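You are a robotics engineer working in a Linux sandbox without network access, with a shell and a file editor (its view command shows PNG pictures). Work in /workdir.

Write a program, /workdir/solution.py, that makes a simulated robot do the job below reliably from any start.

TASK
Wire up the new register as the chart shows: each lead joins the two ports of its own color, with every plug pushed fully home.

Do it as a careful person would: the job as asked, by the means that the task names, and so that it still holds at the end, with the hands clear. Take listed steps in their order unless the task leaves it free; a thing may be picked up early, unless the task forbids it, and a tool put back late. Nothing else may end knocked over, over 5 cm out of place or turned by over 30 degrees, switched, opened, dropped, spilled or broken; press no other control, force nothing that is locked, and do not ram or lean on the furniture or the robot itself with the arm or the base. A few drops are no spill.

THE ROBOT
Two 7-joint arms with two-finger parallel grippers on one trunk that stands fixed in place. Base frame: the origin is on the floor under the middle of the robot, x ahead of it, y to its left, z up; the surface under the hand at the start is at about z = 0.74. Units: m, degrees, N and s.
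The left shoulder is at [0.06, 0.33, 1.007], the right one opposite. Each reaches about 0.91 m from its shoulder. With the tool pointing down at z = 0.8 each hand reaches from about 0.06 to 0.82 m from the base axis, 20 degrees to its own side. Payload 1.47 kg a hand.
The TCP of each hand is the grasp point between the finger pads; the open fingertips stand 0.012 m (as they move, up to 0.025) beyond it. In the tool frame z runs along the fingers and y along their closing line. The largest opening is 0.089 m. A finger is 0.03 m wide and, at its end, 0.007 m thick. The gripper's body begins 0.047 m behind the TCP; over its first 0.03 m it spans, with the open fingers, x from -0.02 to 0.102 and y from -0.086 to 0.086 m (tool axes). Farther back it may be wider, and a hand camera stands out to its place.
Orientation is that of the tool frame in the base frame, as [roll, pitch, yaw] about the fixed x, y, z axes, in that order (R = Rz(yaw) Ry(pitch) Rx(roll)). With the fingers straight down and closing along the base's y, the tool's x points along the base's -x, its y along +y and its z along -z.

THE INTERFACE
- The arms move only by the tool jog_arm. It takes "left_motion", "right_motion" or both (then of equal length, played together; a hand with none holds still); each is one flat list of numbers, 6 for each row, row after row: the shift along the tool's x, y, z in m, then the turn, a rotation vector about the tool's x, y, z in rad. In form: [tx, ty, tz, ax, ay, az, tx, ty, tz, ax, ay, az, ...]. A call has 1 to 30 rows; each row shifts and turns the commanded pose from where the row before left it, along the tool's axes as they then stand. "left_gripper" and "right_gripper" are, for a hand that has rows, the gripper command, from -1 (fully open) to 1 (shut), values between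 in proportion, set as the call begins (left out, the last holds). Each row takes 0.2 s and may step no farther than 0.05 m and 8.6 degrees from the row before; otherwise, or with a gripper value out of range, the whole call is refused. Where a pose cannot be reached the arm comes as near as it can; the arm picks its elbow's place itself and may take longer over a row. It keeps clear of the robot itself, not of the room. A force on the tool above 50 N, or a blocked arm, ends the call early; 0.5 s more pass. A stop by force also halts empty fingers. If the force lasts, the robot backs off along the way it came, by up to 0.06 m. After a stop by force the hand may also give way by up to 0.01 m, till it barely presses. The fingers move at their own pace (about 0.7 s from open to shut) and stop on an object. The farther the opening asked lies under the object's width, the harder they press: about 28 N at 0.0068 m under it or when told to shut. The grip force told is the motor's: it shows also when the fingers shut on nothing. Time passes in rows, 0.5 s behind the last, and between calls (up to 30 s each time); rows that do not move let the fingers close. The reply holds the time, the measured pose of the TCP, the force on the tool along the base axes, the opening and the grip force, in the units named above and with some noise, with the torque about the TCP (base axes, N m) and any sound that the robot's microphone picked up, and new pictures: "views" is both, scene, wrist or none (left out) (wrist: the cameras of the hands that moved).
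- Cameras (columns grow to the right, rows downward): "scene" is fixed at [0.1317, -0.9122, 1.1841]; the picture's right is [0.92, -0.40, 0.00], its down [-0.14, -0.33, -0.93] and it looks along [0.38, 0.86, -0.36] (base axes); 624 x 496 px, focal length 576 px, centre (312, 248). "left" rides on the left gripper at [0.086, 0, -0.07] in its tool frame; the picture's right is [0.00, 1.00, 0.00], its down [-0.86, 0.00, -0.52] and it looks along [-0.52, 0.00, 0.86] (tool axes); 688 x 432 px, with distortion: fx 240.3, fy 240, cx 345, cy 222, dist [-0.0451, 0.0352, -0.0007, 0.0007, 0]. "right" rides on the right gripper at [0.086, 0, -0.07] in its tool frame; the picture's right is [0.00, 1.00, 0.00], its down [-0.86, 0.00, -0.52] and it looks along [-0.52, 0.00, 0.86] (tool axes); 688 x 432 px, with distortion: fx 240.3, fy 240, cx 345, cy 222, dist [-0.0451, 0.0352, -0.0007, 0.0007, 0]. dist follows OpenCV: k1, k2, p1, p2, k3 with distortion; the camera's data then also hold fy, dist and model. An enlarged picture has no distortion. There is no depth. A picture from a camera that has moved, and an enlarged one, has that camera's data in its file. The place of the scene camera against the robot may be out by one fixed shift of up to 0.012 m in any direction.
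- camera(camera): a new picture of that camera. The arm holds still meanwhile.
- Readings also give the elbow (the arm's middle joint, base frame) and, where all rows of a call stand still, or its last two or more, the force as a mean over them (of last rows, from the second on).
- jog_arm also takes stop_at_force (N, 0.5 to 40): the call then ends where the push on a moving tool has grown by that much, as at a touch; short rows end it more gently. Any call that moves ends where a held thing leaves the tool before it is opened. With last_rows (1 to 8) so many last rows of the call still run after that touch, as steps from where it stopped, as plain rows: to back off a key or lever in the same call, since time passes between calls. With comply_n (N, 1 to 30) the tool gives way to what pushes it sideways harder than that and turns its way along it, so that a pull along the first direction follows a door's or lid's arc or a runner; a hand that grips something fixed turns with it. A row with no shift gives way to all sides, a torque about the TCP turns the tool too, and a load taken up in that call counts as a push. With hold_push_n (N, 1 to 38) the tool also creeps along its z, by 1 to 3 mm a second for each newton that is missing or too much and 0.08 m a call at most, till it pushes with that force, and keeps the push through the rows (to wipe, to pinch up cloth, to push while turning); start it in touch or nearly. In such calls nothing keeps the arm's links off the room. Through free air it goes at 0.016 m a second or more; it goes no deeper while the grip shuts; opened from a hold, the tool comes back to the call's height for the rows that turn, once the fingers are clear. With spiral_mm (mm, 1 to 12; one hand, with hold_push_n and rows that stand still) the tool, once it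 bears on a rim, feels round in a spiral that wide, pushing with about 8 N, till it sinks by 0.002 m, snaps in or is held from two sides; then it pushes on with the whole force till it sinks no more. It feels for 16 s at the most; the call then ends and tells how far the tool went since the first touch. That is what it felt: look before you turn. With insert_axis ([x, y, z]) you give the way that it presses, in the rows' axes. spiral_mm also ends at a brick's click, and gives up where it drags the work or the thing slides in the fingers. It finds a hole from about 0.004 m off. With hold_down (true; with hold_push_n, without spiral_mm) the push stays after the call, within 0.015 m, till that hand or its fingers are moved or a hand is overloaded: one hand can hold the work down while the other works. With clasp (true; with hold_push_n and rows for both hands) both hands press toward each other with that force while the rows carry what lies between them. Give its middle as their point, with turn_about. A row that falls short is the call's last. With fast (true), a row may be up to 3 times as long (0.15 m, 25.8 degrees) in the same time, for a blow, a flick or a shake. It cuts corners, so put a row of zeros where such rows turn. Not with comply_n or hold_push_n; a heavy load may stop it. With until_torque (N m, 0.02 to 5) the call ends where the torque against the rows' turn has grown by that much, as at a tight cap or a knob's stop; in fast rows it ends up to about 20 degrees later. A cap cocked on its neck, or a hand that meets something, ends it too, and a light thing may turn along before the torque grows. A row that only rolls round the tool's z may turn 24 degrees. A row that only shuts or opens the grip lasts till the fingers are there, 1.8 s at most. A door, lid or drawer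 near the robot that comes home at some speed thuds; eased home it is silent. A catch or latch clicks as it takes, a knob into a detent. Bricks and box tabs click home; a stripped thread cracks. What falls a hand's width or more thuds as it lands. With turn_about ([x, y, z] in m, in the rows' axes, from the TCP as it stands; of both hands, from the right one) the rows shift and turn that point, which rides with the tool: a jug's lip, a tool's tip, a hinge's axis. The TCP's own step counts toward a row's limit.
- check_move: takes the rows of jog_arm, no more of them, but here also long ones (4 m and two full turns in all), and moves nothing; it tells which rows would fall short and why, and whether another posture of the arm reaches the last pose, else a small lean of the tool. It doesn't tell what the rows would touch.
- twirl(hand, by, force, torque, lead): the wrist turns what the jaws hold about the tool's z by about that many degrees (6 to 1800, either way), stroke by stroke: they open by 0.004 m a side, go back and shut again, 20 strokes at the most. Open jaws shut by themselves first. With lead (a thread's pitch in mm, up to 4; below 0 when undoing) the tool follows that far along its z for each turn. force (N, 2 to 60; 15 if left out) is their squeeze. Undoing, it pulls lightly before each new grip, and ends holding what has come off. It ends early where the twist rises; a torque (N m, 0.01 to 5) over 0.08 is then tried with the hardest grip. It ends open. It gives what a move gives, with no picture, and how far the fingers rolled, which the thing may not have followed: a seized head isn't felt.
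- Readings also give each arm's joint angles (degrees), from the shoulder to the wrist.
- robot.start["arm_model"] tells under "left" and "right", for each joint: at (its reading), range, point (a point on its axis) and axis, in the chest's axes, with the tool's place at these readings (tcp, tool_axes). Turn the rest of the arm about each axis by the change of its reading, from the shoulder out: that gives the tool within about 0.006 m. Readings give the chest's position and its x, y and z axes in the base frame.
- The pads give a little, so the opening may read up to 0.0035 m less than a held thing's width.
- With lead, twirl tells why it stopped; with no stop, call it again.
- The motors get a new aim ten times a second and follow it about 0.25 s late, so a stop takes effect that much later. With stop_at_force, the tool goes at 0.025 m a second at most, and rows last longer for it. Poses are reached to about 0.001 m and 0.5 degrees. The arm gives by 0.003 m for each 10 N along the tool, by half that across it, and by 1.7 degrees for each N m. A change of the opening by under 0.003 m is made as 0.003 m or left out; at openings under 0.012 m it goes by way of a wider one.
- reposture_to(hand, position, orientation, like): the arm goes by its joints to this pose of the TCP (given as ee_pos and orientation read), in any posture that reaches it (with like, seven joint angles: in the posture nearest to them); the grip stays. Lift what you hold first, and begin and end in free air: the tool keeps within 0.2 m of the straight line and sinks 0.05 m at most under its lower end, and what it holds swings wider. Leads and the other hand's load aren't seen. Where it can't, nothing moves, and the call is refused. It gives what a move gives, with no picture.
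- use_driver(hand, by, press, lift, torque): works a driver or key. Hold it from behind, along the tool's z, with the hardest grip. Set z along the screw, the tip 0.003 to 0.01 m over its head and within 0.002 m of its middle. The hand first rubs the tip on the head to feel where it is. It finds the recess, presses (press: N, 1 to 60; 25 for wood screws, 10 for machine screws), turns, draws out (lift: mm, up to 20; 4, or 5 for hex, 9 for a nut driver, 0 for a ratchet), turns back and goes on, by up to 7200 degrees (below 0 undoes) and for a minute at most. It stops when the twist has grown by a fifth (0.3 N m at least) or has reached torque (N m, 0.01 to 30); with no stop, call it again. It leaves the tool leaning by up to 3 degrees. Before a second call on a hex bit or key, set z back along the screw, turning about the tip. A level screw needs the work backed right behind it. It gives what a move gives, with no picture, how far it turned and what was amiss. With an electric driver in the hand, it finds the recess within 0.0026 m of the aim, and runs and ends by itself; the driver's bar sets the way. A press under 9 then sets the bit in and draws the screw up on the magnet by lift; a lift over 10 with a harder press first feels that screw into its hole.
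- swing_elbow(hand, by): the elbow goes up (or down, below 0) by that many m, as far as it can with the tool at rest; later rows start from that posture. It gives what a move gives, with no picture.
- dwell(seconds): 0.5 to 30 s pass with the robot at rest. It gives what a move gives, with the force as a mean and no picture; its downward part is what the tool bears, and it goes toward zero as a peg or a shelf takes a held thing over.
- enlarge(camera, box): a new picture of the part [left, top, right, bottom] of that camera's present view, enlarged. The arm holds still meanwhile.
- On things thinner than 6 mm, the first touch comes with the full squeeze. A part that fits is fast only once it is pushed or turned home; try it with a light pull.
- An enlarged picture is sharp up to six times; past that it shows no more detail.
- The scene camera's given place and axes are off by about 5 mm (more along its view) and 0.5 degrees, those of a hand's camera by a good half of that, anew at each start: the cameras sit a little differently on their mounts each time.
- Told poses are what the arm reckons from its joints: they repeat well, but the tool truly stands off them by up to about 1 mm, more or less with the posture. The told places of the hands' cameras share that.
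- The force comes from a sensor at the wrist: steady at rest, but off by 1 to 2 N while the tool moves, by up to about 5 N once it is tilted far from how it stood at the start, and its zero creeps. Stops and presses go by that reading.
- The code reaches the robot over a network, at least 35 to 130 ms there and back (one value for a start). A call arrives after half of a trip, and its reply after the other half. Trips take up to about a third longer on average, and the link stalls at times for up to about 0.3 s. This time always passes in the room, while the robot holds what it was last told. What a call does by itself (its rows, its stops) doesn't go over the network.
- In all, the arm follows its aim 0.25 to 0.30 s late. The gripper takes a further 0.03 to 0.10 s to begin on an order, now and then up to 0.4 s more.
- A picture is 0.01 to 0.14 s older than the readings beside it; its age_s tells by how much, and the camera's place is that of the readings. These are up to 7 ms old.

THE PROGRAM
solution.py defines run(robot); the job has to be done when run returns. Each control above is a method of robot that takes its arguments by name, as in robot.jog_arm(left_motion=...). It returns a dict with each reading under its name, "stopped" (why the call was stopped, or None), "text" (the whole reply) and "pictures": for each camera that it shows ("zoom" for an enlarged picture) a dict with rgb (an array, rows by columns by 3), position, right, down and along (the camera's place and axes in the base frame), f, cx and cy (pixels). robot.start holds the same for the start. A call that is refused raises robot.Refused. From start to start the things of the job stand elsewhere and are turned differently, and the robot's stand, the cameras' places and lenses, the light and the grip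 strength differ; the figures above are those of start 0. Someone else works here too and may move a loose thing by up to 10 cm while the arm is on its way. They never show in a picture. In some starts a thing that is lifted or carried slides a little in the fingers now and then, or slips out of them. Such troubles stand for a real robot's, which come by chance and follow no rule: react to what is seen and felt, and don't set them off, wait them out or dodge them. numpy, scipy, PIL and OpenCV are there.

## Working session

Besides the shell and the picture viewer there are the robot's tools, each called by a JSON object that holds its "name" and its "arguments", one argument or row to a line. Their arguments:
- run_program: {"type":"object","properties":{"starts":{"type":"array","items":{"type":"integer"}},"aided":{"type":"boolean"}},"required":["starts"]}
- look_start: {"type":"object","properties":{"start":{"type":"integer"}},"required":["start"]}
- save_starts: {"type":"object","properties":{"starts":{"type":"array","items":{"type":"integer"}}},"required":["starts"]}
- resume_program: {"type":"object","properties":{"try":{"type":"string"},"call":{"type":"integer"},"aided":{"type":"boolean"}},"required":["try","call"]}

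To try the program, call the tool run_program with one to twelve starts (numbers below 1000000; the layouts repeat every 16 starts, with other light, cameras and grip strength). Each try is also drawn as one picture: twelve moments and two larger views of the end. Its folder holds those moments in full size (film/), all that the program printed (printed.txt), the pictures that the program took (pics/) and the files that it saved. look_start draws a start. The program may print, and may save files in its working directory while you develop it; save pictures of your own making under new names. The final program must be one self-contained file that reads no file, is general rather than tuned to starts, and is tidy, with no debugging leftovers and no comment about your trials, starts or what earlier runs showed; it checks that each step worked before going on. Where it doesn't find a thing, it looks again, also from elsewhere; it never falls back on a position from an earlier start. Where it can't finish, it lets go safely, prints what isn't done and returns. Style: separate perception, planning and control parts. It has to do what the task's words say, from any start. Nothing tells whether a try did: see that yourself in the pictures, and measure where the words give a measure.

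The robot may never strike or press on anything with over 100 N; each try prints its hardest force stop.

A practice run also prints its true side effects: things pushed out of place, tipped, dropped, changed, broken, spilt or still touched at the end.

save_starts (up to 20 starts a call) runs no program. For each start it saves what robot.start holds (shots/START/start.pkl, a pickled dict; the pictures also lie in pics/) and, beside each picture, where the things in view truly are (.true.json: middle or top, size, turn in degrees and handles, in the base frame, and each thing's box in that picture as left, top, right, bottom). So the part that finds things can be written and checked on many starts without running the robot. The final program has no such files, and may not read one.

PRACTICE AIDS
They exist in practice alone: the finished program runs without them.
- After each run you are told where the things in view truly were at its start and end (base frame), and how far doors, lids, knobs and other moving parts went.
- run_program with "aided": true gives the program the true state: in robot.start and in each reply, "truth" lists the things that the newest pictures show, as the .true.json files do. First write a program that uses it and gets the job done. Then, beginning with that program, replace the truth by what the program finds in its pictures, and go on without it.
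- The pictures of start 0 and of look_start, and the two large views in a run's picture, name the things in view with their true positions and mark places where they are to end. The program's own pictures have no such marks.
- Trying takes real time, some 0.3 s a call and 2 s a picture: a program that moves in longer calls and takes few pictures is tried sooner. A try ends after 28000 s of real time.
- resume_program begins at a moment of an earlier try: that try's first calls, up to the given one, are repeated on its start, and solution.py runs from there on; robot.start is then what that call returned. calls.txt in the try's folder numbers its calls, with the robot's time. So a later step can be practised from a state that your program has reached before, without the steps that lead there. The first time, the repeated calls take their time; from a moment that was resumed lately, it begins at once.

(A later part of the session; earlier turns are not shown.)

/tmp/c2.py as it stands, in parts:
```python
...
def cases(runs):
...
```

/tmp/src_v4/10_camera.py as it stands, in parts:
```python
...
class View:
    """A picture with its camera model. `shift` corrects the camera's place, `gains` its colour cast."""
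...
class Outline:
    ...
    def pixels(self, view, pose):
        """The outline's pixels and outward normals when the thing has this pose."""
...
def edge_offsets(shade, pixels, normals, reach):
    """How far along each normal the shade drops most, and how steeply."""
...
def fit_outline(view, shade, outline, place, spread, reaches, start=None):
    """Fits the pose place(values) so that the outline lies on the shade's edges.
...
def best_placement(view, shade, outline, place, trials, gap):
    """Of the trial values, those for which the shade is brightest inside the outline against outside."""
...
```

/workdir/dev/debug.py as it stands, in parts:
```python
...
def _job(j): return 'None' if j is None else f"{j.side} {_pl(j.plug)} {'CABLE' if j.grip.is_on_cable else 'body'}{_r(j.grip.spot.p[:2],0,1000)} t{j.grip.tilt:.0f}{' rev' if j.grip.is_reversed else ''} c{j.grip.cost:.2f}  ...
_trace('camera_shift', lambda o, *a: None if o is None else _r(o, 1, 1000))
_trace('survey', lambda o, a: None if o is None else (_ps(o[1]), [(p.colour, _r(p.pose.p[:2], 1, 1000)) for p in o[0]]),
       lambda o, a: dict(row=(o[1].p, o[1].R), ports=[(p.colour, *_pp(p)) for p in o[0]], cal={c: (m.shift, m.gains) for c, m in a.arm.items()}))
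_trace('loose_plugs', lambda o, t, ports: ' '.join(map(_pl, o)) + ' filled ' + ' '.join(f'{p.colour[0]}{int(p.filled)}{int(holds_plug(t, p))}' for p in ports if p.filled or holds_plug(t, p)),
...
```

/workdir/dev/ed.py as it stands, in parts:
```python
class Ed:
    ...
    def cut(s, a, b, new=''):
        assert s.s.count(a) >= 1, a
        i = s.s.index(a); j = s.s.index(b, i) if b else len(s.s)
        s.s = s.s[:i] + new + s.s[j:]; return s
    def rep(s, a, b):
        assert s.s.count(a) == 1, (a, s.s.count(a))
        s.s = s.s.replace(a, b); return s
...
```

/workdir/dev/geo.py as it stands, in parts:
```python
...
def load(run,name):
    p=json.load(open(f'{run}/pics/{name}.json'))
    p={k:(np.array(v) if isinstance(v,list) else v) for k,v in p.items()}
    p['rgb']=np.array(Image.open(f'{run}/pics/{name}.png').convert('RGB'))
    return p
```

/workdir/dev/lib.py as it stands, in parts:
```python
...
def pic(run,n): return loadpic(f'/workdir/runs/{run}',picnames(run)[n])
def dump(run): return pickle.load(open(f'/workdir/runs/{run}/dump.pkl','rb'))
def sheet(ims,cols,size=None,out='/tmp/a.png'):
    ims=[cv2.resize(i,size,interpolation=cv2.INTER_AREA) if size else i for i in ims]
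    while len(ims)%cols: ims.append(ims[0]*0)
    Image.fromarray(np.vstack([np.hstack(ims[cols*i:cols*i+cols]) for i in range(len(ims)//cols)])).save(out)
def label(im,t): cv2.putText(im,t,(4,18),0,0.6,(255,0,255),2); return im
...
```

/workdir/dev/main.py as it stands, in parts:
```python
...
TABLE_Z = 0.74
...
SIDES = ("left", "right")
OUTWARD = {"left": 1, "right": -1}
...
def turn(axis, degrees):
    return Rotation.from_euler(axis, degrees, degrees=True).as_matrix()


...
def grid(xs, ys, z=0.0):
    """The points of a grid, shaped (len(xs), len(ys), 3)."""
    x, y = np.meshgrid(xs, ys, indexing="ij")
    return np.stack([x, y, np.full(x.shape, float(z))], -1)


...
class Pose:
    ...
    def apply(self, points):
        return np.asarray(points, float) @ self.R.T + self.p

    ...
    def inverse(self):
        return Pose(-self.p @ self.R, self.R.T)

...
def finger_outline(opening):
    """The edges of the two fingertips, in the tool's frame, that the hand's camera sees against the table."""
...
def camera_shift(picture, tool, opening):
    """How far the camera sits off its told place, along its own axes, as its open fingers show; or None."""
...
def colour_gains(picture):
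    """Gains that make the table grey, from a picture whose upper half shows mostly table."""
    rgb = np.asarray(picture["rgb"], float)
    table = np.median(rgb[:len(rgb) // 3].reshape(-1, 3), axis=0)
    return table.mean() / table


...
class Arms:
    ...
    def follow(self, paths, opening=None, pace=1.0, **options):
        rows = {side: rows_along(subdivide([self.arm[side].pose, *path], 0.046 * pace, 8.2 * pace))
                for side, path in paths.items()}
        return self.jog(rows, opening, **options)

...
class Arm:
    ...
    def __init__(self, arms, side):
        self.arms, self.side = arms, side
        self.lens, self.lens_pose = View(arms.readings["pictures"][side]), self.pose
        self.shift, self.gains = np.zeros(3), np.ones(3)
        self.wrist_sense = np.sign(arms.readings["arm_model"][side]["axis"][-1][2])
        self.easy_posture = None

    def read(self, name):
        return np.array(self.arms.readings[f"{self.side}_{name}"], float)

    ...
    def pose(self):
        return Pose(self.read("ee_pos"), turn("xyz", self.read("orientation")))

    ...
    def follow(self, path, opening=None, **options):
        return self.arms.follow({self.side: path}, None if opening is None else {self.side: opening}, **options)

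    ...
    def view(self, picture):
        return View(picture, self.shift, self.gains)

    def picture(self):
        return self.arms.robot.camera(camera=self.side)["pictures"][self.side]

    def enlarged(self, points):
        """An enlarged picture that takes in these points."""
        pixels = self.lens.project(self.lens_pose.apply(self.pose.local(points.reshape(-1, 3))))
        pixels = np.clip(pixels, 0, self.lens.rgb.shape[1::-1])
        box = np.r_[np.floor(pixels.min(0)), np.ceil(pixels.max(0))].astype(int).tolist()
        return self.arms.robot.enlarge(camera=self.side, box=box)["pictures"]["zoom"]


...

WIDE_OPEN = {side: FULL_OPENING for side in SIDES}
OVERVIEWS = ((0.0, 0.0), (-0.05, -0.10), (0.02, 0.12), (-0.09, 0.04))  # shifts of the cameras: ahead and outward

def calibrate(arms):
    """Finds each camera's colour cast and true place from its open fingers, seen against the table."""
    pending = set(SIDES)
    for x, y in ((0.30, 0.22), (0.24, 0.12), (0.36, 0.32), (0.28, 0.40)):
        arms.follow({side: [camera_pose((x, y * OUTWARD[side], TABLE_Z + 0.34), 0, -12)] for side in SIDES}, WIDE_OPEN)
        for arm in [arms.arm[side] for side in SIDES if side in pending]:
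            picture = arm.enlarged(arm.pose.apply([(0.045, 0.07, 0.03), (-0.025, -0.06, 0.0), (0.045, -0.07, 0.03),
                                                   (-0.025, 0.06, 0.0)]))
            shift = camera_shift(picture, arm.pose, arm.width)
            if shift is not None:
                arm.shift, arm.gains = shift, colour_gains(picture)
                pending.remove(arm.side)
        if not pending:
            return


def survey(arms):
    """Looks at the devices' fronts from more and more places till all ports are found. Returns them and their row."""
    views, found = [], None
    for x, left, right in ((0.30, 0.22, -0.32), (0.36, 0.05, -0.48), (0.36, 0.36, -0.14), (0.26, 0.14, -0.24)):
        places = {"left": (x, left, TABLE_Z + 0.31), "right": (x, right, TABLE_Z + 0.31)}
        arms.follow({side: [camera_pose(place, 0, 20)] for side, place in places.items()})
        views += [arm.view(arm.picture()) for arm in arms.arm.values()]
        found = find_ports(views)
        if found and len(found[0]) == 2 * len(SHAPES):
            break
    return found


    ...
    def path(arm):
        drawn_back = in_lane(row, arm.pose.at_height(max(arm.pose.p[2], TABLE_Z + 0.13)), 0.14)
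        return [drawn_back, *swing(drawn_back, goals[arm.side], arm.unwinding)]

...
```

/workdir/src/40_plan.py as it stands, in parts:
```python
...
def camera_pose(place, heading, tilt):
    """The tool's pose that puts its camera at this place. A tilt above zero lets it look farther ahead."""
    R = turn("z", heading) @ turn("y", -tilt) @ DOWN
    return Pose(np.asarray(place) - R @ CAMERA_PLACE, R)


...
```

View /tmp/a.png

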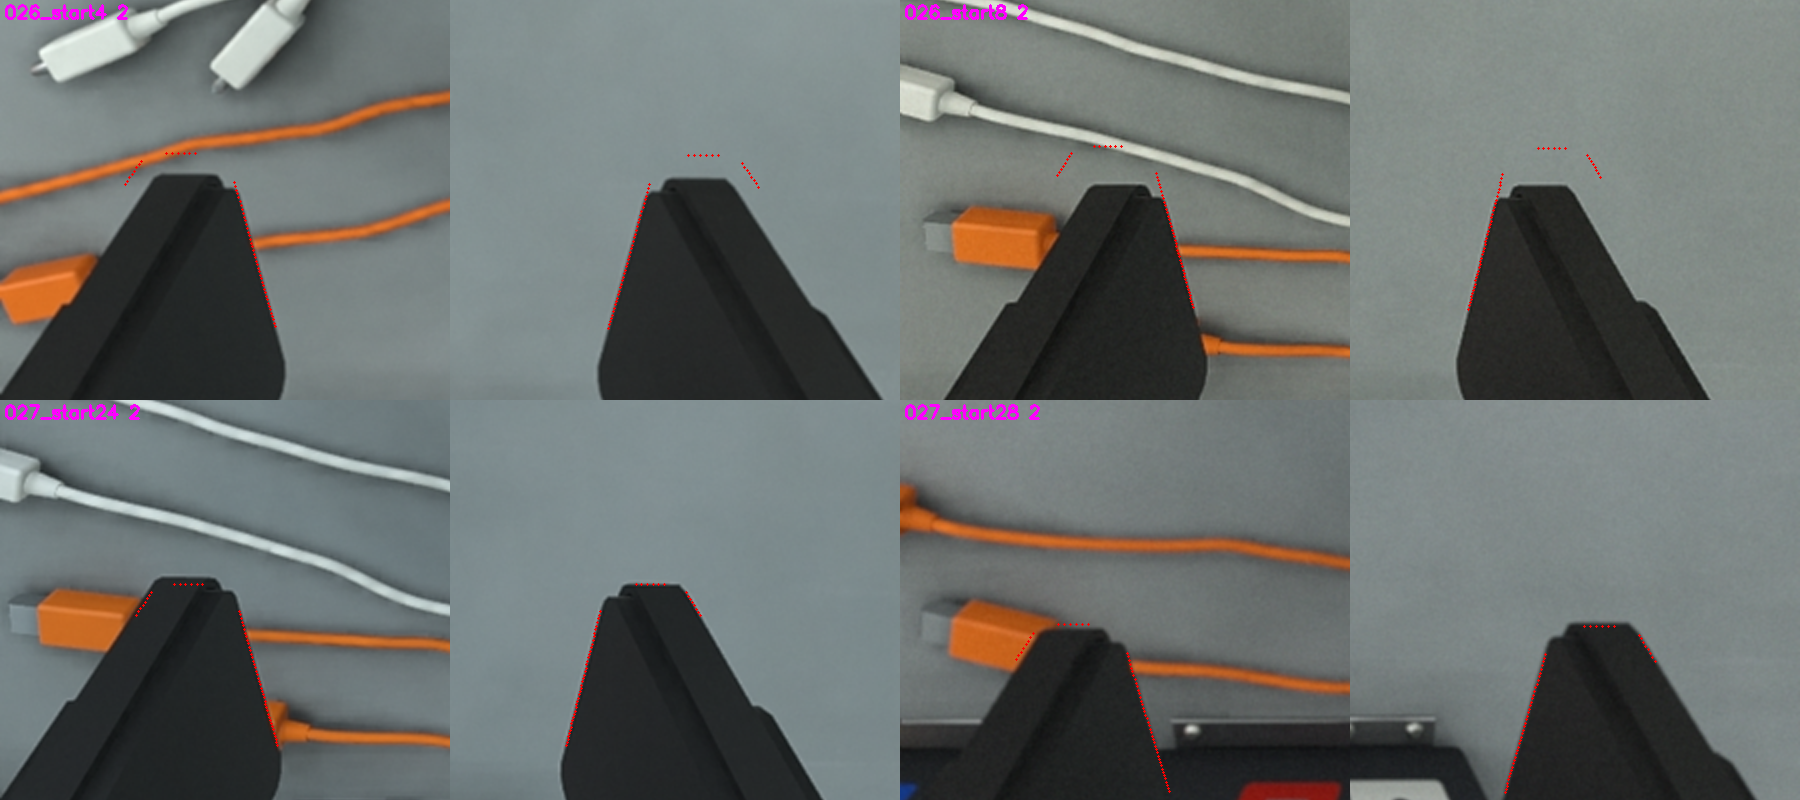

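```bash
cd /workdir; cat > /tmp/e.py <<'E'
import sys; sys.path.insert(0,'/workdir/dev')
from ed import Ed
with Ed('10_camera') as e:
    e.cut('''    """A picture with its camera model. `shift`''','''        self.focal =''','''    """A picture with its camera model.

    `mount` corrects the camera's place (along its own axes) and its roll, `gains` its colour cast.
    """

    def __init__(self, picture, mount=np.zeros(4), gains=np.ones(3)):
        self.rgb = (np.asarray(picture["rgb"], np.float32) * np.float32(gains)).astype(np.float32)
        self.axes = turn("z", mount[3]) @ np.array([picture["right"], picture["down"], picture["along"]], float)
        self.origin = np.asarray(picture["position"], float) + mount[:3] @ self.axes
''')
with Ed('20_ports') as e:
    e.cut('def camera_shift(','def colour_gains','''def camera_mount(picture, tool, opening):
    """How the camera sits off its told place and roll, as its open fingers show, and how well that fits (0 to 1)."""
    view, outline = View(picture), finger_outline(opening)
    camera, brightness = Pose(view.origin, view.axes.T), view.rgb.max(2)
    shade = -np.minimum(brightness, 0.8 * np.median(brightness[:len(brightness) // 3]))

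    def place(mount):
        return camera @ Pose(-np.asarray(mount[:3]), turn("z", mount[3])) @ camera.inverse() @ tool

    steps = np.arange(-0.009, 0.0091, 0.0015)
    start = best_placement(view, shade, outline, place, itertools.product(steps, steps, steps[::2], [0.0]), 5)
    mount, found = fit_outline(view, shade, outline, place, (0.004, 0.004, 0.004, 0.4), (10, 8, 5, 3, 2), start)
    return mount, found.mean()


''')
E
cat dev/ed.py; python /tmp/e.py; sed -n 1,14p src/10_camera.py; cat > /tmp/c3.py <<'E'
import sys; sys.path.insert(0,'/tmp')
from c2 import *
runs=sorted(os.path.basename(r) for r in glob.glob('/workdir/runs/02[367]_*'))
for run,n,side,p,tool,w in cases(runs):
    t=time.time(); m,f=camera_mount(p,tool,w)
    # check consistency of View with the fit
    v=View(p,m); o=finger_outline(w); px,nm=o.pixels(v,tool); b=v.rgb.max(2)
    off,_=edge_offsets(-b,px,nm,3)
    print(run,n,side,np.round(m*[1e3,1e3,1e3,1],2),round(f,2),'res',np.round(np.bincount(o.numbers,off)/np.bincount(o.numbers),1),round(time.time()-t,1))
E
python /tmp/c3.py
```

```text
class Ed:
    def __init__(s, name): s.path = f'/workdir/src/{name}.py'; s.s = open(s.path).read()
    def cut(s, a, b, new=''):
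        assert s.s.count(a) >= 1, a
        i = s.s.index(a); j = s.s.index(b, i) if b else len(s.s)
        s.s = s.s[:i] + new + s.s[j:]; return s
    def rep(s, a, b):
        assert s.s.count(a) == 1, (a, s.s.count(a))
        s.s = s.s.replace(a, b); return s
    def __enter__(s): return s
    def __exit__(s, t, *a):
        if t is None: open(s.path, 'w').write(s.s)
# ----------------------------------------------------------------------------
# Perception: cameras and outline fitting
# ----------------------------------------------------------------------------

class View:
    """A picture with its camera model.

    `mount` corrects the camera's place (along its own axes) and its roll, `gains` its colour cast.
    """

    def __init__(self, picture, mount=np.zeros(4), gains=np.ones(3)):
        self.rgb = (np.asarray(picture["rgb"], np.float32) * np.float32(gains)).astype(np.float32)
        self.axes = turn("z", mount[3]) @ np.array([picture["right"], picture["down"], picture["along"]], float)
        self.origin = np.asarray(picture["position"], float) + mount[:3] @ self.axes
023_start1 2 left [ 4.15 -3.22 -1.5   0.08] 1.0 res [ 0.5 -0.2  0.1  0.4 -0.1  0.1] 0.3
023_start1 3 right [-1.91 -0.51 -0.77  0.23] 1.0 res [ 0.6 -0.2  0.1  1.   0.   0.2] 0.3
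023_start15 2 left [-0.17 -2.69  5.15 -0.32] 1.0 res [ 0.4  0.1  0.2  0.6 -0.4  0.1] 0.3
023_start15 3 right [-0.54 -3.71 -0.35 -0.18] 1.0 res [ 0.4 -0.1  0.1  0.8  0.1  0.2] 0.3
023_start15 5 left [ 0.14 -2.46  5.24 -0.39] 1.0 res [ 0.5  0.2  0.3  0.5 -0.7  0.3] 0.3
023_start15 7 left [-0.13 -2.37  5.32 -0.3 ] 0.66 res [ 0.3  1.2  0.2  0.3 -0.2 -0.3] 0.3
023_start15 9 left [-0.06 -2.22  5.15 -0.45] 0.91 res [-0.   0.2 -0.2  0.5 -0.4  0.1] 0.3
023_start3 2 left [ 2.57 -3.03  2.18  0.12] 1.0 res [ 0.7 -0.   0.2  0.5 -0.   0.2] 0.3
023_start3 3 right [-2.95 -1.72 -0.46  0.17] 1.0 res [ 0.3 -0.2  0.   0.5 -0.   0.1] 0.3
023_start4 2 left [0.85 1.99 1.55 0.08] 1.0 res [ 0.7 -0.   0.3  1.1 -0.1  0.2] 0.3
023_start4 3 right [ 2.98 -0.52 -4.32 -0.14] 0.83 res [ 1.9 -0.   0.2  0.4  0.   0.2] 0.3
023_start4 5 left [0.68 1.59 1.54 0.08] 1.0 res [0.7 0.  0.3 1.5 0.1 0.2] 0.3
026_start1 2 left [ 4.39 -3.25 -1.72 -0.01] 1.0 res [ 0.5 -0.2  0.1  0.5 -0.1  0. ] 0.3
026_start1 3 right [-1.68 -0.69 -0.75  0.17] 1.0 res [ 0.6 -0.1  0.1  1.  -0.   0.2] 0.3
026_start11 2 left [ 0.99  3.36 -4.2   0.13] 0.99 res [ 0.2  0.   0.1  0.5 -0.4  0.1] 0.3
026_start11 3 right [ 0.17 -1.7  -4.38 -0.13] 0.9 res [ 0.6 -0.2  0.2  0.5  0.   0.1] 0.3
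026_start12 2 left [ 1.59 -1.58 -0.84 -0.02] 0.97 res [ 0.5 -0.1  0.1  0.7  0.2 -0.1] 0.3
026_start12 3 right [ 0.88 -1.51  0.06 -0.1 ] 0.89 res [ 0.4 -0.3  0.5  0.2  0.1 -0. ] 0.3
026_start13 2 left [ 1.22  3.06 -0.3   0.07] 0.97 res [ 0.4  0.   0.2  0.3 -0.1 -0. ] 0.3
026_start13 3 right [-0.62  0.24  1.94 -0.01] 0.96 res [ 0.1 -0.2  0.4  0.1  0.1  0. ] 0.3
026_start3 2 left [ 2.96 -3.22  2.18  0.15] 1.0 res [ 0.6  0.   0.2  0.5 -0.   0.2] 0.3
026_start3 3 right [-2.75 -1.53 -0.4   0.24] 1.0 res [ 0.3 -0.2  0.1  0.5 -0.1  0.1] 0.3
026_start4 2 left [0.87 2.2  1.59 0.07] 1.0 res [ 0.6  0.   0.3  1.  -0.1  0.1] 0.3
026_start4 3 right [ 2.97 -0.45 -4.33 -0.08] 0.83 res [ 1.8 -0.   0.2  0.4  0.   0.2] 0.3
026_start4 5 left [0.81 1.74 1.49 0.07] 1.0 res [0.7 0.  0.3 1.4 0.  0.3] 0.3
026_start8 2 left [ 2.11 -0.38 -7.82 -0.06] 1.0 res [ 0.8 -0.5  0.1  0.8 -0.1  0. ] 0.3
026_start8 3 right [-0.91  1.58  0.52 -0.19] 1.0 res [ 0.4 -0.3  0.2  0.6 -0.   0.2] 0.3
026_start8 5 left [ 2.38 -0.97 -7.87 -0.12] 1.0 res [ 0.7 -0.5  0.2  1.3  0.   0.2] 0.2
026_start9 2 left [-3.09 -1.73 -1.05 -0.18] 1.0 res [ 0.4  0.1  0.3  1.1 -0.2 -0. ] 0.2
026_start9 3 right [-3.65  1.36  6.07 -0.16] 1.0 res [ 0.4  0.2  0.1  0.5 -0.2  0.2] 0.3
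027_start17 2 left [ 2.14 -3.48  5.04  0.11] 1.0 res [0.7 0.  0.2 0.3 0.  0.1] 0.3
027_start17 3 right [-0.95 -0.81 -0.28  0.2 ] 1.0 res [ 0.8 -0.3  0.1  0.9 -0.   0.2] 0.3
027_start19 2 left [-1.34 -2.74  4.57 -0.07] 1.0 res [ 0.2  0.3  0.2  0.6 -0.4  0.1] 0.3
027_start19 3 right [-3.15 -0.61 -3.95  0.14] 1.0 res [ 0.3 -0.2 -0.   0.6 -0.1  0.1] 0.3
027_start20 2 left [ 0.02 -1.43 -3.08 -0.18] 1.0 res [ 0.4 -0.   0.1  0.6 -0.2  0. ] 0.3
027_start20 3 right [1.75 1.92 4.19 0.04] 1.0 res [ 0.7 -0.5  0.3  0.3  0.3  0.2] 0.3
027_start24 2 left [ 3.31  0.96 -2.86  0.43] 1.0 res [ 0.8 -0.2  0.2  0.6 -0.1  0.1] 0.3
027_start24 3 right [ 1.7  -0.45  2.81 -0.16] 1.0 res [ 0.5 -0.2  0.1  0.4 -0.1  0.2] 0.2
027_start24 5 left [ 3.15  0.88 -2.47  0.38] 1.0 res [ 0.7 -0.3  0.2  1.  -0.   0.3] 0.3
027_start24 7 left [ 3.37  0.95 -2.76  0.54] 0.93 res [ 0.6 -0.3  0.1  0.5 -0.1  0.3] 0.3
027_start24 9 left [ 3.22  0.8  -2.9   0.39] 1.0 res [ 0.3 -0.3  0.2  0.7 -0.2  0.2] 0.3
027_start25 2 left [ 1.21  0.    4.52 -0.07] 1.0 res [ 0.5  0.   0.2  0.7 -0.2  0. ] 0.3
027_start25 3 right [ 2.09 -1.06 -5.82  0.1 ] 1.0 res [ 1.6 -0.   0.1  0.9 -0.1  0.3] 0.3
027_start27 2 left [-1.14 -3.95  3.6   0.02] 0.88 res [ 0.3  0.1 -0.1  0.5 -0.2  0.6] 0.3
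027_start27 3 right [ 0.37 -1.62  0.22 -0.04] 0.88 res [ 0.5 -0.1  0.3  0.4  0.1  0.3] 0.2
027_start28 2 left [ 1.84 -2.6   3.7  -0.54] 0.77 res [0.6 0.1 0.2 1.8 0.7 0.3] 0.3
027_start28 3 right [-3.7  -1.79 -0.35 -0.11] 0.95 res [ 0.3 -0.  -0.1  0.5 -0.2  0. ] 0.3
027_start28 5 left [ 1.85 -2.15  4.12 -0.48] 1.0 res [ 1.1  0.1  0.4  0.9 -0.4  0.4] 0.3
027_start28 7 left [ -4.67  -4.12 -10.97  -0.28] 0.38 res [-3.5  0.2  0.3 -1.2 -0.1  0.3] 0.3
027_start28 9 left [ 2.79 -2.89  0.91 -0.38] 0.65 res [-0.9  0.9 -0.9  0.1  0.3  0.2] 0.2
027_start29 2 left [-2.81 -1.82  3.82  0.15] 0.93 res [ 0.1  0.4  0.2  0.5 -0.4 -0.2] 0.3
027_start29 3 right [-2.75  0.09  3.89 -0.12] 0.94 res [ 0.4 -0.   0.   0.6 -0.2  0.1] 0.3
```

```bash
cd /workdir; cat > /tmp/e.py <<'E'
import sys; sys.path.insert(0,'/workdir/dev')
from ed import Ed
with Ed('50_control') as e:
    e.cut('def calibrate(arms):','def survey','''def calibrate(arms):
    """Finds each camera's colour cast and true mount from its open fingers, seen against the table."""
    best_fit = dict.fromkeys(SIDES, 0.0)
    for x, y in ((0.30, 0.22), (0.24, 0.12), (0.26, 0.32), (0.22, 0.40)):
        arms.follow({side: [camera_pose((x, y * OUTWARD[side], TABLE_Z + 0.34), 0, -12)] for side in SIDES}, WIDE_OPEN)
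        for side, arm in arms.arm.items():
            if best_fit[side] < GOOD_FIT:
                picture = arm.enlarged(arm.pose.apply(grid((-0.025, 0.045), (-0.07, 0.07), 0.015)))
                mount, fit = camera_mount(picture, arm.pose, arm.width)
                if fit > best_fit[side]:
                    best_fit[side], arm.mount, arm.gains = fit, mount, colour_gains(picture)
        if min(best_fit.values()) >= GOOD_FIT:
            return


''')
    e.rep("arm.enlarged(arm.pose.apply(grid((-0.025, 0.045), (-0.07, 0.07), 0.015)))","""arm.enlarged(arm.pose.apply(round_the_fingertips))""")
    e.rep("""    best_fit = dict.fromkeys(SIDES, 0.0)
""","""    round_the_fingertips = [(0.045, 0.07, 0.03), (0.045, -0.07, 0.03), (-0.025, 0.06, 0.0), (-0.025, -0.06, 0.0)]
    best_fit = dict.fromkeys(SIDES, 0.0)
""")
    e.rep("WIDE_OPEN = {","GOOD_FIT = 0.85\nWIDE_OPEN = {")
    e.rep("self.shift, self.gains = np.zeros(3), np.ones(3)","self.mount, self.gains = np.zeros(4), np.ones(3)")
    e.rep("View(picture, self.shift, self.gains)","View(picture, self.mount, self.gains)")
E
python /tmp/e.py
sed -i "s/_trace('camera_shift', lambda o, \*a: None if o is None else _r(o, 1, 1000))/_trace('camera_mount', lambda o, *a: (_r(o[0][:3], 1, 1000), _r(o[0][3], 2), _r(o[1], 2)))/; s/(m.shift, m.gains)/(m.mount, m.gains)/" dev/debug.py
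python - <<'E'
s=open('/workdir/dev/lib.py').read()
s=s.replace("def dump(run): return pickle.load(open(f'/workdir/runs/{run}/dump.pkl','rb'))","""def dump(run):
    D=pickle.load(open(f'/workdir/runs/{run}/dump.pkl','rb'))
    for k,n,d in D:
        if k=='survey': d['cal']={c:(np.r_[m,0][:4],g) for c,(m,g) in d['cal'].items()}
    return D""")
open('/workdir/dev/lib.py','w').write(s)
E
grep -n "shift" dev/res.py; cat src/40_plan.py
```

```text
19:    for c, m in arms.arm.items(): m.shift, m.gains = S['cal'][c]; m.easy_posture = easy.get(c)


# ----------------------------------------------------------------------------
# Planning: poses and paths of the hand
# ----------------------------------------------------------------------------

DOWN = np.diag([-1.0, 1.0, -1.0])   # fingers down, the camera behind them
HOVER = 0.065                       # the height of the last look and of carrying
LANE = 0.10                         # this far from the devices the hand can turn freely
HIGH_CARRY = 0.22                   # a lead's second plug goes this high, so that its loop sweeps nothing
LIFT = 0.32                         # from this height a lead that is held by its bend hangs free
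STAND_OFF = 0.030                   # how far before its seat a plug is lined up
DRAW = 0.05                         # how far a plug is pulled out by its cable before it is lifted
GRIP_SETBACK = 0.005                # the fingers' middle behind that of the body
SPARE_OPENING = 0.010


def camera_pose(place, heading, tilt):
    """The tool's pose that puts its camera at this place. A tilt above zero lets it look farther ahead."""
    R = turn("z", heading) @ turn("y", -tilt) @ DOWN
    return Pose(np.asarray(place) - R @ CAMERA_PLACE, R)


def overview_pose(row, side, shift=(0.0, 0.0)):
    """The pose from which a hand sees its half of the table, with its wrist in the middle of its range."""
    place = row.apply([shift[0] - 0.135, OUTWARD[side] * (0.27 + shift[1]), 0.36])
    return camera_pose(place, row.yaw + 180, -16)


def parking_pose(side):
    return Pose(SHOULDERS[side] + (0.26, 0.17 * OUTWARD[side], 0), turn("z", 180) @ DOWN)


def hand_points(opening):
    """The hand's outermost points, in the tool's frame; the first four are the fingers' ends."""
    finger, knuckle = opening / 2 + FINGER_THICKNESS, 0.054 + 0.36 * opening
    corners = [(0.015, finger, FINGER_END), (-0.015, finger, FINGER_END), (0.02, knuckle, -0.045),
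               (-0.02, knuckle, -0.045), (-0.02, knuckle, -0.075), (0.02, knuckle, -0.075), (-0.038, 0.04, -0.077),
               (-0.053, 0.03, -0.083), (-0.053, 0.03, -0.12), (0.11, 0.03, -0.06), (0.11, 0.03, -0.11)]
    return np.array([(x, sign * y, z) for x, y, z in corners for sign in (1, -1)])


def is_clear(row, tool, opening):
    """Whether the hand keeps off the devices and their feet."""
    depth, _, height = row.local(tool.apply(hand_points(opening))).T
    in_device = [(depth > back - 0.005) & (height < top + 0.003) for back, top in DEVICE_STEPS]
    return not np.any(in_device) and np.all(depth[:4] < -0.014)


def is_over_table(row, place):
    x, y, _ = row.local(place)
    return x > -TABLE_DEPTH - 0.005 and abs(y) < TABLE_HALF_LENGTH - 0.01


def resting_on_table(tool, opening, rise):
    """This pose, raised or lowered till the hand's lowest point is so far over the table."""
    return tool.moved((TABLE_Z + rise - tool.apply(hand_points(opening))[:, 2].min()) * Z)


def in_lane(row, tool, distance=LANE):
    """This pose, drawn back from the devices to at least that distance."""
    return tool.moved(-max(row.local(tool.p)[0] + distance, 0) * row.R[:, 0])


def swing(start, end, degrees, pivot=None):
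    """Poses from start to end that turn the way round that is nearest to so many degrees.

    They lie on a straight line or, with a pivot that they pass on the inside of the turn, on an arc about it.
    """
    degrees += wrap(end.yaw - start.yaw - degrees)
    shares = np.linspace(0, 1, 6)[1:]
    places = start.p + shares[:, None] * (end.p - start.p)
    if pivot is not None:
        first, last = (complex(*(pose.p - pivot)[:2]) for pose in (start, end))
        arc = np.angle(last / first)
        if arc * degrees > 0:
            spokes = (abs(first) + shares * (abs(last) - abs(first))) * np.exp(1j * (np.angle(first) + shares * arc))
            places[:, :2] = pivot[:2] + np.c_[spokes.real, spokes.imag]
    return [Pose(place, end.turned((share - 1) * degrees).R) for place, share in zip(places, shares)]


@dataclass
class Grip:
    """Where and how the hand takes a plug or, if `piece` holds some of its points, a cable."""
    spot: Pose                  # its x runs along the plug or the cable, toward the tip
    width: float
    piece: np.ndarray = None
    way: float = 0.0            # along the cable, from the plug's collar
    tilt: float = 0.0           # the hand leans back by this much
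    is_reversed: bool = False   # the camera is on the tip's side
    rise: float = 0.0005        # of the fingers' ends over the table
    spare: float = SPARE_OPENING
    cost: float = 0.0

    @property
    def is_on_cable(self):
        return self.piece is not None

    @property
    def opening(self):
        return self.width + self.spare

    @property
    def tool(self):
        R = self.spot.R @ turn("z", 180 * self.is_reversed) @ turn("y", -self.tilt) @ DOWN
        return resting_on_table(Pose(self.spot.p - (FINGER_END - 0.004) * R[:, 2], R), self.opening, self.rise)

    def is_near(self, other):
        return self.is_on_cable == other.is_on_cable and np.linalg.norm(self.spot.p - other.spot.p) < 0.012


@dataclass
class PlugMove:
    """A plug's way from `start` to a better place on the table. The other jobs are variations of it."""
    plug: Plug
    grip: Grip
    start: Pose
    target: Pose
    carrying_turn: float
    side: str = None
    reaching_turn: float = 0.0  # of the hand, from the overview to the grip
    cost: float = 0.0
    pivot: np.ndarray = None    # the lead's bend, which stays put if the plug goes round it
    rise: float = 0.0           # of the way, over the usual height of carrying

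    @property
    def held(self):
        """What is carried, in the tool's frame."""
        return self.grip.tool.inverse() @ self.start

    def approach_path(self, row, start):
        """From high over the table to the hover over the grip."""
        hover = self.grip.tool.moved(HOVER * Z)
        return swing(start, in_lane(row, hover.moved(0.04 * Z), 0.14), self.reaching_turn) + [hover]

    def lifting_path(self, start):
        """From the grip to the height of carrying. A cable is first pulled back, to get its plug free."""
        if not self.grip.is_on_cable:
            return [start.moved(HOVER * Z)]
        drawn = start.moved(0.01 * Z - DRAW * self.grip.spot.R[:, 0])
        return [start.moved(0.008 * Z), drawn, drawn.moved(0.02 * Z)]

    def carrying_path(self, row, lifted, end):
        """Over the other leads and down."""
        above = end.at_height(max(lifted.p[2], end.p[2]))
        first, last = in_lane(row, lifted), in_lane(row, above)
        across = [first, *(in_lane(row, pose) for pose in swing(first, last, self.carrying_turn, self.pivot))]
        return [*(pose.moved(self.rise * Z) for pose in across), last, above, end]

    def end_pose(self, held):
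        return resting_on_table(self.target @ held.inverse(), self.grip.opening, max(self.grip.rise, 0) / 4 + 0.002)

    def farthest_pose(self, end):
        return end

    def key_poses(self):
        """The poses that ask most of the arm, each with the turn that is made from the grip on."""
        return [(self.grip.tool, 0), (self.end_pose(self.held), self.carrying_turn)]

    def whole_path(self, row, start):
        """The whole way, with some turn to spare at the grip and at the target."""
        tool, end = self.grip.tool, self.end_pose(self.held)
        lifting, spare = self.lifting_path(tool), 4 * np.sign(self.reaching_turn + np.array([0, self.carrying_turn]))
        return [*self.approach_path(row, start), tool.turned(spare[0]), *lifting,
                *self.carrying_path(row, lifting[-1], end), self.farthest_pose(end).turned(spare[1])]


@dataclass
class Insertion(PlugMove):
    """A plug's way into its port."""
    port: Port = None

    def end_pose(self, held):
        return self.target.ahead(-STAND_OFF) @ held.inverse()

    def farthest_pose(self, end):
        return end.moved((STAND_OFF + 0.015) * self.target.R[:, 0])


@dataclass
class Lift(PlugMove):
    """The way of a whole lead: up by its bend, out from under the others, across, and down with its plugs trailing.

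    `start` and `target` lie at the bend and head for the plugs.
    """

    def lifting_path(self, start):
        return [start.moved(0.008 * Z), start.moved(0.08 * Z - DRAW * self.start.R[:, 0])]

    def landing_start(self, end):
        return end.moved(LIFT * Z + 0.6 * LEG_LENGTH * self.target.R[:, 0])

    def carrying_path(self, row, lifted, end):
        top = in_lane(row, lifted.at_height(end.p[2] + LIFT), 0.2)
        return [top, *swing(top, self.landing_start(end), self.carrying_turn), end]


@dataclass
class Haul(PlugMove):
    """The way of a cable whose plug hangs over the table's edge: up and in, far enough to bring the plug onto the table."""

    def lifting_path(self, start):
        return [start.moved(0.008 * Z), start.moved(0.04 * Z)]

    def carrying_path(self, row, lifted, end):
        return [end.moved(HIGH_CARRY * Z), end]


def stretch(side, tool):
    """How near a pose is to the end of the arm's reach; from 1 on it is beyond it."""
    return max(0, (np.linalg.norm(tool.p - 0.25 * tool.R[:, 2] - SHOULDERS[side]) - 0.60) / 0.15)


def strain(side, tool, turned):
    """The same, for the arm's reach and the wrist's range, if the hand has turned so far from the overview."""
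    wrist = abs(azimuth(tool.p - 0.25 * tool.R[:, 2] - SHOULDERS[side]) - 12 * OUTWARD[side] - turned)
    return max(stretch(side, tool), (wrist - 165) / 75)


def with_hands(row, job):
    """A job as either hand could do it, the easiest way first, but for what is plainly out of reach."""
    poses, jobs = job.key_poses(), []
    nearest = wrap(job.grip.tool.yaw - row.yaw)
    for side, reaching in itertools.product(SIDES, (nearest, nearest - np.copysign(360, nearest))):
        effort = max(strain(side, pose, reaching + turned) for pose, turned in poses)
        if effort < 1:
            cost = effort + 10 * max(effort - 0.7, 0) + abs(reaching) / 1000
            jobs.append(replace(job, side=side, reaching_turn=reaching, cost=cost))
    if jobs and is_clear(row, poses[-1][0], job.grip.opening):
        yield from sorted(jobs, key=lambda job: job.cost)


# ----------------------------------------------------------------------------
# Planning: grips
# ----------------------------------------------------------------------------

ROLL = 52               # a plug that is laid down at this lean falls off its side
BLOCKED = 7.0           # a grip that costs this much for what lies in its way is not tried


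def obstruction(plug, grip):
    """The cost of what lies where the fingers come down, and across what they are to grip."""
    table, spot = plug.table, grip.spot.at_height(TABLE_Z)
    foreign = table.others[plug.colour]
    along = np.arange(-FINGER_HALF_WIDTH, FINGER_HALF_WIDTH + 0.004, 0.002)
    beside = np.arange(grip.width / 2 + 0.002, grip.opening / 2 + FINGER_THICKNESS, 0.0015)
    if grip.is_on_cable:
        between, in_the_way = grid(along, np.linspace(-0.5, 0.5, 6) * grip.width, CABLE), table.clutter
    else:
        between = grid(along, np.linspace(-0.3, 0.3, 4) * grip.width, plug.section[1])
        in_the_way = np.where(table.body_mask(plug.pose, plug.section, 0.002), foreign, table.clutter)
    under_fingers = table.at(in_the_way, spot.apply(grid(along, np.r_[beside, -beside], CABLE / 2)))
    across = table.at(foreign, spot.apply(between))
    overhung = table.overhung(spot.apply(grid(along, np.linspace(-1, 1, 21) * beside[-1])), plug.colour)
    return 6 * np.mean(under_fingers > 0.5) + 25 * np.mean(across > 0.5) + 25 * overhung


def body_grip(plug, **style):
    return Grip(plug.pose.ahead(-GRIP_SETBACK), SHAPES[plug.colour].width, **style)


def cable_grips(cable, index, cost):
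    """The two grips at a point of a cable, wide enough for its bend there."""
    bend = (sag(cable, index, 2) + sag(cable, index, 3)) / 2
    grip = Grip(cable_pose(cable, index).moved(bend / 2), CABLE + 0.003 + np.linalg.norm(bend),
                cable[max(index - 6, 0):index + 7], index * CABLE_STEP, rise=-0.0015, cost=cost)
    return [grip, replace(grip, is_reversed=True)]


def inserting_grips(plug):
    return [] if plug.is_hidden or plug.on_side else [body_grip(plug, tilt=5), body_grip(plug, tilt=13, cost=0.4)]


def rolling_grips(plug):
    return [body_grip(plug, is_reversed=is_reversed, rise=0.008) for is_reversed in (False, True)]


def moving_grips(plug):
    grips = [] if plug.is_hidden else [body_grip(plug), body_grip(plug, is_reversed=True, cost=0.2)]
    for index in (4, 6, 8, 11, 14, 18, 22, 27, 32):
        if index + 3 < len(plug.cable):
            grips += cable_grips(plug.cable, index, 0.2 + 0.04 * index)
    return grips


def lifting_grips(plug):
    bend = bend_index(plug.cable)
    return [grip for index in range(4, min(bend + 13, len(plug.cable) - 3), 2)
            for grip in cable_grips(plug.cable, index, 0.08 * abs(abs(index - bend) - 4))]


def usable(row, plug, grips):
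    """Those of the grips that the hand has room for, with the cost of what lies in their way."""
    for grip in grips:
        tool = grip.tool
        has_room = all(is_clear(row, tool.moved(rise * Z), grip.opening) for rise in (0, 0.03, HOVER))
        if has_room and is_over_table(row, grip.spot.p) and (cost := obstruction(plug, grip)) < BLOCKED:
            yield replace(grip, cost=grip.cost + cost)


# ----------------------------------------------------------------------------
# Planning: places
# ----------------------------------------------------------------------------

def mate_of(thing, things):
    return next((other for other in things if other.colour == thing.colour and other is not thing), None)


def of_colour(things, colour):
    return [thing for thing in things if thing.colour == colour]


def port_side(port, ports):
    """1 for the left one of a colour's two ports, -1 for the right one."""
    return 1 if port.pose.p[1] > mate_of(port, ports).pose.p[1] else -1


def end_side(plug, plugs):
    """1 if the plug is the left end of its lead's loop, looking the way that it points, else -1."""
    def leftness(end, other):
        headings = np.unwrap(azimuth(np.diff(end.cable, axis=0)), period=360)
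        bend = np.clip((headings[-1] - headings[0]) / 150, -1, 1) if len(headings) else 0
        return bend - (np.clip(end.pose.local(other.pose.p)[1] / 0.03, -1, 1) if other else 0)

    mate = mate_of(plug, plugs)
    return 1 if leftness(plug, mate) > (leftness(mate, plug) if mate else 0) else -1


def lead_pose(plug):
    """The pose at a lead's bend that heads for this plug."""
    bend = bend_of(plug)
    return Pose(bend, turn("z", azimuth(plug.pose.p - bend)))


def home_of(row, colour, ports):
    """How far to the left of the row's middle a lead will lie once it is plugged in."""
    return np.mean([row.local(port.pose.p)[1] for port in of_colour(ports, colour)])


def lies_astray(row, plug, ports):
    """Whether a lead lies on the other half of the table than its ports."""
    return np.sign(home_of(row, plug.colour, ports)) * row.local(bend_of(plug))[1] < -0.1


def turn_into(port, ports, pose):
    """The turn that lines a plug up with its port and leaves the lead in a plain loop."""
    bias = 45 * port_side(port, ports)
    return -(wrap(pose.yaw - port.pose.yaw - bias) + bias)


def insertion(plug, grip, port, ports):
    """A lead's first plug goes low round the bend, and its second one as high as the cable lets it."""
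    job = Insertion(plug, grip, plug.pose, port.seat, turn_into(port, ports, plug.pose), port=port)
    anchor = mate_of(port, ports)
    if not anchor.filled:
        return replace(job, pivot=bend_of(plug) if len(plug.cable) > 30 else None)
    span = max(np.linalg.norm(place - anchor.pose.p) for place in (plug.pose.p, port.pose.ahead(-LANE).p))
    height = np.sqrt(max((0.8 * LEAD_LENGTH) ** 2 - span ** 2, 0))
    return replace(job, rise=np.clip(height, HOVER, HIGH_CARRY) - HOVER)


def cable_course(plug, port, ports):
    """Points along the line on which a lead will roughly lie once this plug is in its port."""
    anchor = mate_of(port, ports)
    corners = [port.pose.p, port.pose.ahead(-0.07).p, bend_of(plug)]
    if anchor.filled:
        half_span = np.linalg.norm(port.pose.p - anchor.pose.p) / 2
        reach = 0.04 + np.sqrt(max((LEAD_LENGTH / 2 - 0.015) ** 2 - half_span ** 2, 0))
        corners[2:] = [port.pose.toward(anchor.pose, 0.5).ahead(-reach).p, anchor.pose.ahead(-0.07).p]
    return np.vstack([np.linspace(start, end, 20) for start, end in zip(corners, corners[1:])])


def crowding(place, course):
    """From 1 for a plug right under a cable's course to 0 for one well off it."""
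    return np.exp(-(np.linalg.norm((course - place)[:, :2], axis=1).min() / 0.035) ** 2)


def has_slack(job, anchor):
    """Whether a lead, which may have a plug in this port, is long enough for a move."""
    if not anchor.filled or not job.grip.is_on_cable:
        return True
    collar, grip = anchor.seat.ahead(-HALF_BODY - COLLAR).p, job.grip
    length = LEAD_LENGTH - 0.05 - grip.way
    ends = grip.spot.ahead(-DRAW), job.target @ job.start.inverse() @ grip.spot
    return all(np.linalg.norm(end.p - collar) < max(length, np.linalg.norm(grip.spot.p - collar)) for end in ends)


def landing_places(row, colour, ports, tables):
    """Places for a lifted lead, with their costs. At best its bend is before its ports and its plugs lie free."""
    home = home_of(row, colour, ports)
    around = grid(LEG_LENGTH + np.arange(-0.07, 0.04, 0.004), np.arange(-0.055, 0.0551, 0.004))
    for x, y, slant in itertools.product((-0.26, -0.22, -0.18), np.arange(0.08, -0.29, -0.04), (-12, 0, 12)):
        place = row @ Pose(np.array([x, home + y * np.sign(home), CABLE / 2]), turn("z", slant - 90 * np.sign(home)))
        plugs = place.ahead(LEG_LENGTH).p
        depth, table = -row.local(plugs)[0], nearest_table(tables, plugs)
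        if 0.16 < depth < 0.24:
            yield 6 * table.at(table.others[colour], place.apply(around)).mean() + 6 * abs(y) + 3 * abs(depth - 0.2), place


def resting_places(row, plug, port, ports, tables, step):
    """Free places about a step from a plug, from which a hand could plug it in: (that job, the turn to get there)."""
    anchor, whole_turn = mate_of(port, ports), turn_into(port, ports, plug.pose)
    around = grid(np.arange(-0.04, 0.036, 0.004), np.arange(-0.028, 0.0281, 0.004))
    _, across, height = row.local(plug.pose.p)
    places = []
    for x, y in itertools.product(np.arange(-0.24, -0.089, 0.025), across + np.arange(-0.21, 0.211, 0.03)):
        spot = row.apply([x, y, height])
        table, distance = nearest_table(tables, spot), np.linalg.norm(spot - plug.pose.p)
        if abs(y) > TABLE_HALF_LENGTH - 0.07 or anchor.filled and np.linalg.norm(spot - anchor.pose.p) > 0.8 * LEAD_LENGTH:
            continue
        for turned in np.array([0, 0.4, 0.7, 1]) * whole_turn:
            pose = Pose(spot, plug.pose.turned(turned).R)
            if distance > 0.03 or abs(turned) > 30 or plug.on_side:
                clutter = table.at(table.others[plug.colour], pose.apply(around)).mean()
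                places.append((12 * clutter + 5 * abs(distance - step) + abs(turned) / 300 + 5 * max(0, x + 0.125), pose, turned))
    ranked = []
    for cost, pose, turned in sorted(places, key=lambda place: place[0]):
        moved = replace(plug, pose=pose, cable=plug.cable[:0])
        for job in itertools.islice(with_hands(row, insertion(moved, body_grip(moved, tilt=5), port, ports)), 1):
            ranked.append((cost + job.cost, job, turned))
        if len(ranked) == 60:
            break
    return [(job, turned) for _, job, turned in sorted(ranked, key=lambda entry: entry[0])]


# ----------------------------------------------------------------------------
# Planning: what to do next
# ----------------------------------------------------------------------------

class Planner:
    """Chooses jobs, and remembers what went wrong. `is_possible` tells whether an arm can follow a job's path.

    Jobs are offered as options (cost, jobs), to which each job adds its own cost. The cheapest possible one is done.
    """

    MOVING_COST = 1.3

    def __init__(self, row, ports, is_possible):
        self.row, self.ports, self.is_possible = row, ports, is_possible
        self.failed, self.on_their_sides, self.strays = [], [], set()
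        self.detours, self.rolls, self.lifts = Counter(), Counter(), Counter()

    def note(self, job, setback):
        colour = job.plug.colour
        if setback:
            self.failed.append(job)
        if isinstance(setback, LiesOnItsSide):
            self.on_their_sides.append(job.plug)
        elif isinstance(job, Lift) and not setback:
            self.lifts[colour] += 1
        elif job.plug.on_side:
            self.rolls[colour] += 1
        elif setback or not isinstance(job, Insertion):
            self.detours[colour] += 1

    def is_begun(self, colour):
        return any(port.filled for port in of_colour(self.ports, colour))

    def needs_lifting(self, plug):
        """A stray lead is lifted once, and again if that did not bring it before its ports."""
        if plug.colour not in self.strays or self.is_begun(plug.colour):
            return False
        gap = abs(self.row.local(bend_of(plug))[1] - home_of(self.row, plug.colour, self.ports))
        return self.lifts[plug.colour] == 0 or gap > 0.1 * self.lifts[plug.colour]

    def port_for(self, plug, plugs):
        """The port that is left, or else the one on the plug's side of the loop."""
        free = [port for port in of_colour(self.ports, plug.colour) if not port.filled]
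        return max(free, key=lambda port: port_side(port, self.ports) * end_side(plug, plugs))

    def grips(self, plug, grips):
        """The usable grips. Each costs more for every time that it has failed."""
        return [replace(grip, cost=grip.cost + 1.2 * sum(old.grip.is_near(grip) for old in self.failed))
                for grip in usable(self.row, plug, grips)]

    def inserting_options(self, plug, port):
        for grip in self.grips(plug, inserting_grips(plug)):
            for job in with_hands(self.row, insertion(plug, grip, port, self.ports)):
                failures = sum(getattr(old, "port", None) is port and old.side == job.side for old in self.failed)
                yield grip.cost + 0.2 * failures, [job]

    def moving_options(self, plug, port, tables):
        @functools.cache
        def places():
            step = 0.03 * min(self.detours[plug.colour] + self.rolls[plug.colour], 4)
            ranked = resting_places(self.row, plug, port, self.ports, tables, step)[:12]
            return list(itertools.islice((place for place in ranked if self.is_possible(place[0])), 3))

        def jobs(grip):
            roll = ROLL * port_side(port, self.ports) * (-1) ** self.rolls[plug.colour] if plug.on_side else 0
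            for number, (following, turned) in enumerate(places()):
                target = following.start @ Pose(np.zeros(3), turn("x", roll))
                for job in with_hands(self.row, PlugMove(plug, grip, plug.pose, target, turned)):
                    if has_slack(job, mate_of(port, self.ports)):
                        yield replace(job, cost=0.3 * job.cost + 0.2 * number)

        for grip in self.grips(plug, rolling_grips(plug) if plug.on_side else moving_grips(plug)):
            yield self.MOVING_COST + grip.cost, jobs(grip)

    def lifting_options(self, plug, tables):
        def jobs(grip):
            for cost, target in places:
                nearest = wrap(target.yaw - start.yaw)
                for turned in (nearest, nearest - np.copysign(360, nearest)):
                    for job in with_hands(self.row, Lift(plug, grip, start, target, turned)):
                        yield replace(job, cost=0.3 * job.cost + cost + abs(turned) / 500)

        start, places = lead_pose(plug), list(landing_places(self.row, plug.colour, self.ports, tables))
        return [(grip.cost, jobs(grip)) for grip in self.grips(plug, lifting_grips(plug))]

    def hauling_options(self, plug, port):
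        for grip in self.grips(plug, moving_grips(plug)):
            _, y, height = self.row.local(grip.spot.p)
            toward = self.row.local(mate_of(port, self.ports).pose.p)[1] - y
            for share in (0.5, 0.2, 0.8):
                target = Pose(self.row.apply([-0.13, y + share * toward, height]), grip.spot.R)
                yield grip.cost, with_hands(self.row, Haul(plug, grip, grip.spot, target, 0))

    def order_cost(self, plug, port, plugs):
        """What speaks against taking this plug next.

        A lead with one plug in cannot slide off the table, so first plugs go first, each into the farther one of its
        ports. Second plugs follow from the back to the front. Stray leads come last, one after the other: they have to
        be lifted out from under the others, which hold still for that once they are plugged in.
        """
        cost = 0.4 * self.detours[plug.colour]
        if plug.colour in self.strays and not self.is_begun(plug.colour) and not self.lifts[plug.colour]:
            return cost + 14
        course, depth = cable_course(plug, port, self.ports), -self.row.local(plug.pose.p)[0]
        cost += 2 * sum(crowding(other.pose.p, course) for other in plugs
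                        if other is not plug and other.colour not in self.strays)
        cost += min(100 * covered_length(plug), 1)
        if self.is_begun(plug.colour):
            return cost + 3 + 8 * depth
        near, far = (np.linalg.norm(own.pose.p - plug.pose.p) for own in (port, mate_of(port, self.ports)))
        return cost + 2 * (near < far) - 3 * depth

    def options(self, plug, plugs, tables):
        plug.on_side = any(old.colour == plug.colour and np.linalg.norm(old.pose.p - plug.pose.p) < 0.012
                           for old in self.on_their_sides)
        port = self.port_for(plug, plugs)
        if plug.is_hidden and not is_over_table(self.row, plug.pose.ahead(0.03).p):
            options = self.hauling_options(plug, port)
        else:
            options = [*self.moving_options(plug, port, tables), *self.inserting_options(plug, port)]
        if self.needs_lifting(plug):
            options = [*self.lifting_options(plug, tables), *((cost + 8, jobs) for cost, jobs in options)]
        order_cost = self.order_cost(plug, port, plugs)
        return [(order_cost + cost, jobs) for cost, jobs in options]

    def cheapest(self, options):
        """The cheapest job that is possible. Of those that are much alike, only a few are tried."""
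        numbers, tried = itertools.count(), Counter()
        heap = sorted((cost, next(numbers), jobs) for cost, jobs in options)
        while heap:
            cost, _, entry = heapq.heappop(heap)
            if not isinstance(entry, PlugMove):
                for job in entry:
                    heapq.heappush(heap, (cost + job.cost, next(numbers), job))
                continue
            kind = entry.plug.colour, entry.side, entry.reaching_turn > 0, *np.round(entry.target.p / 0.05)
            tried[kind] += 1
            if tried[kind] <= 2 and self.is_possible(entry):
                return entry
        return None

    def choose(self, plugs, tables):
        """The next job, or None."""
        self.strays |= {plug.colour for plug in plugs
                        if not self.is_begun(plug.colour) and lies_astray(self.row, plug, self.ports)}
        return self.cheapest(option for plug in plugs for option in self.options(plug, plugs, tables))
```

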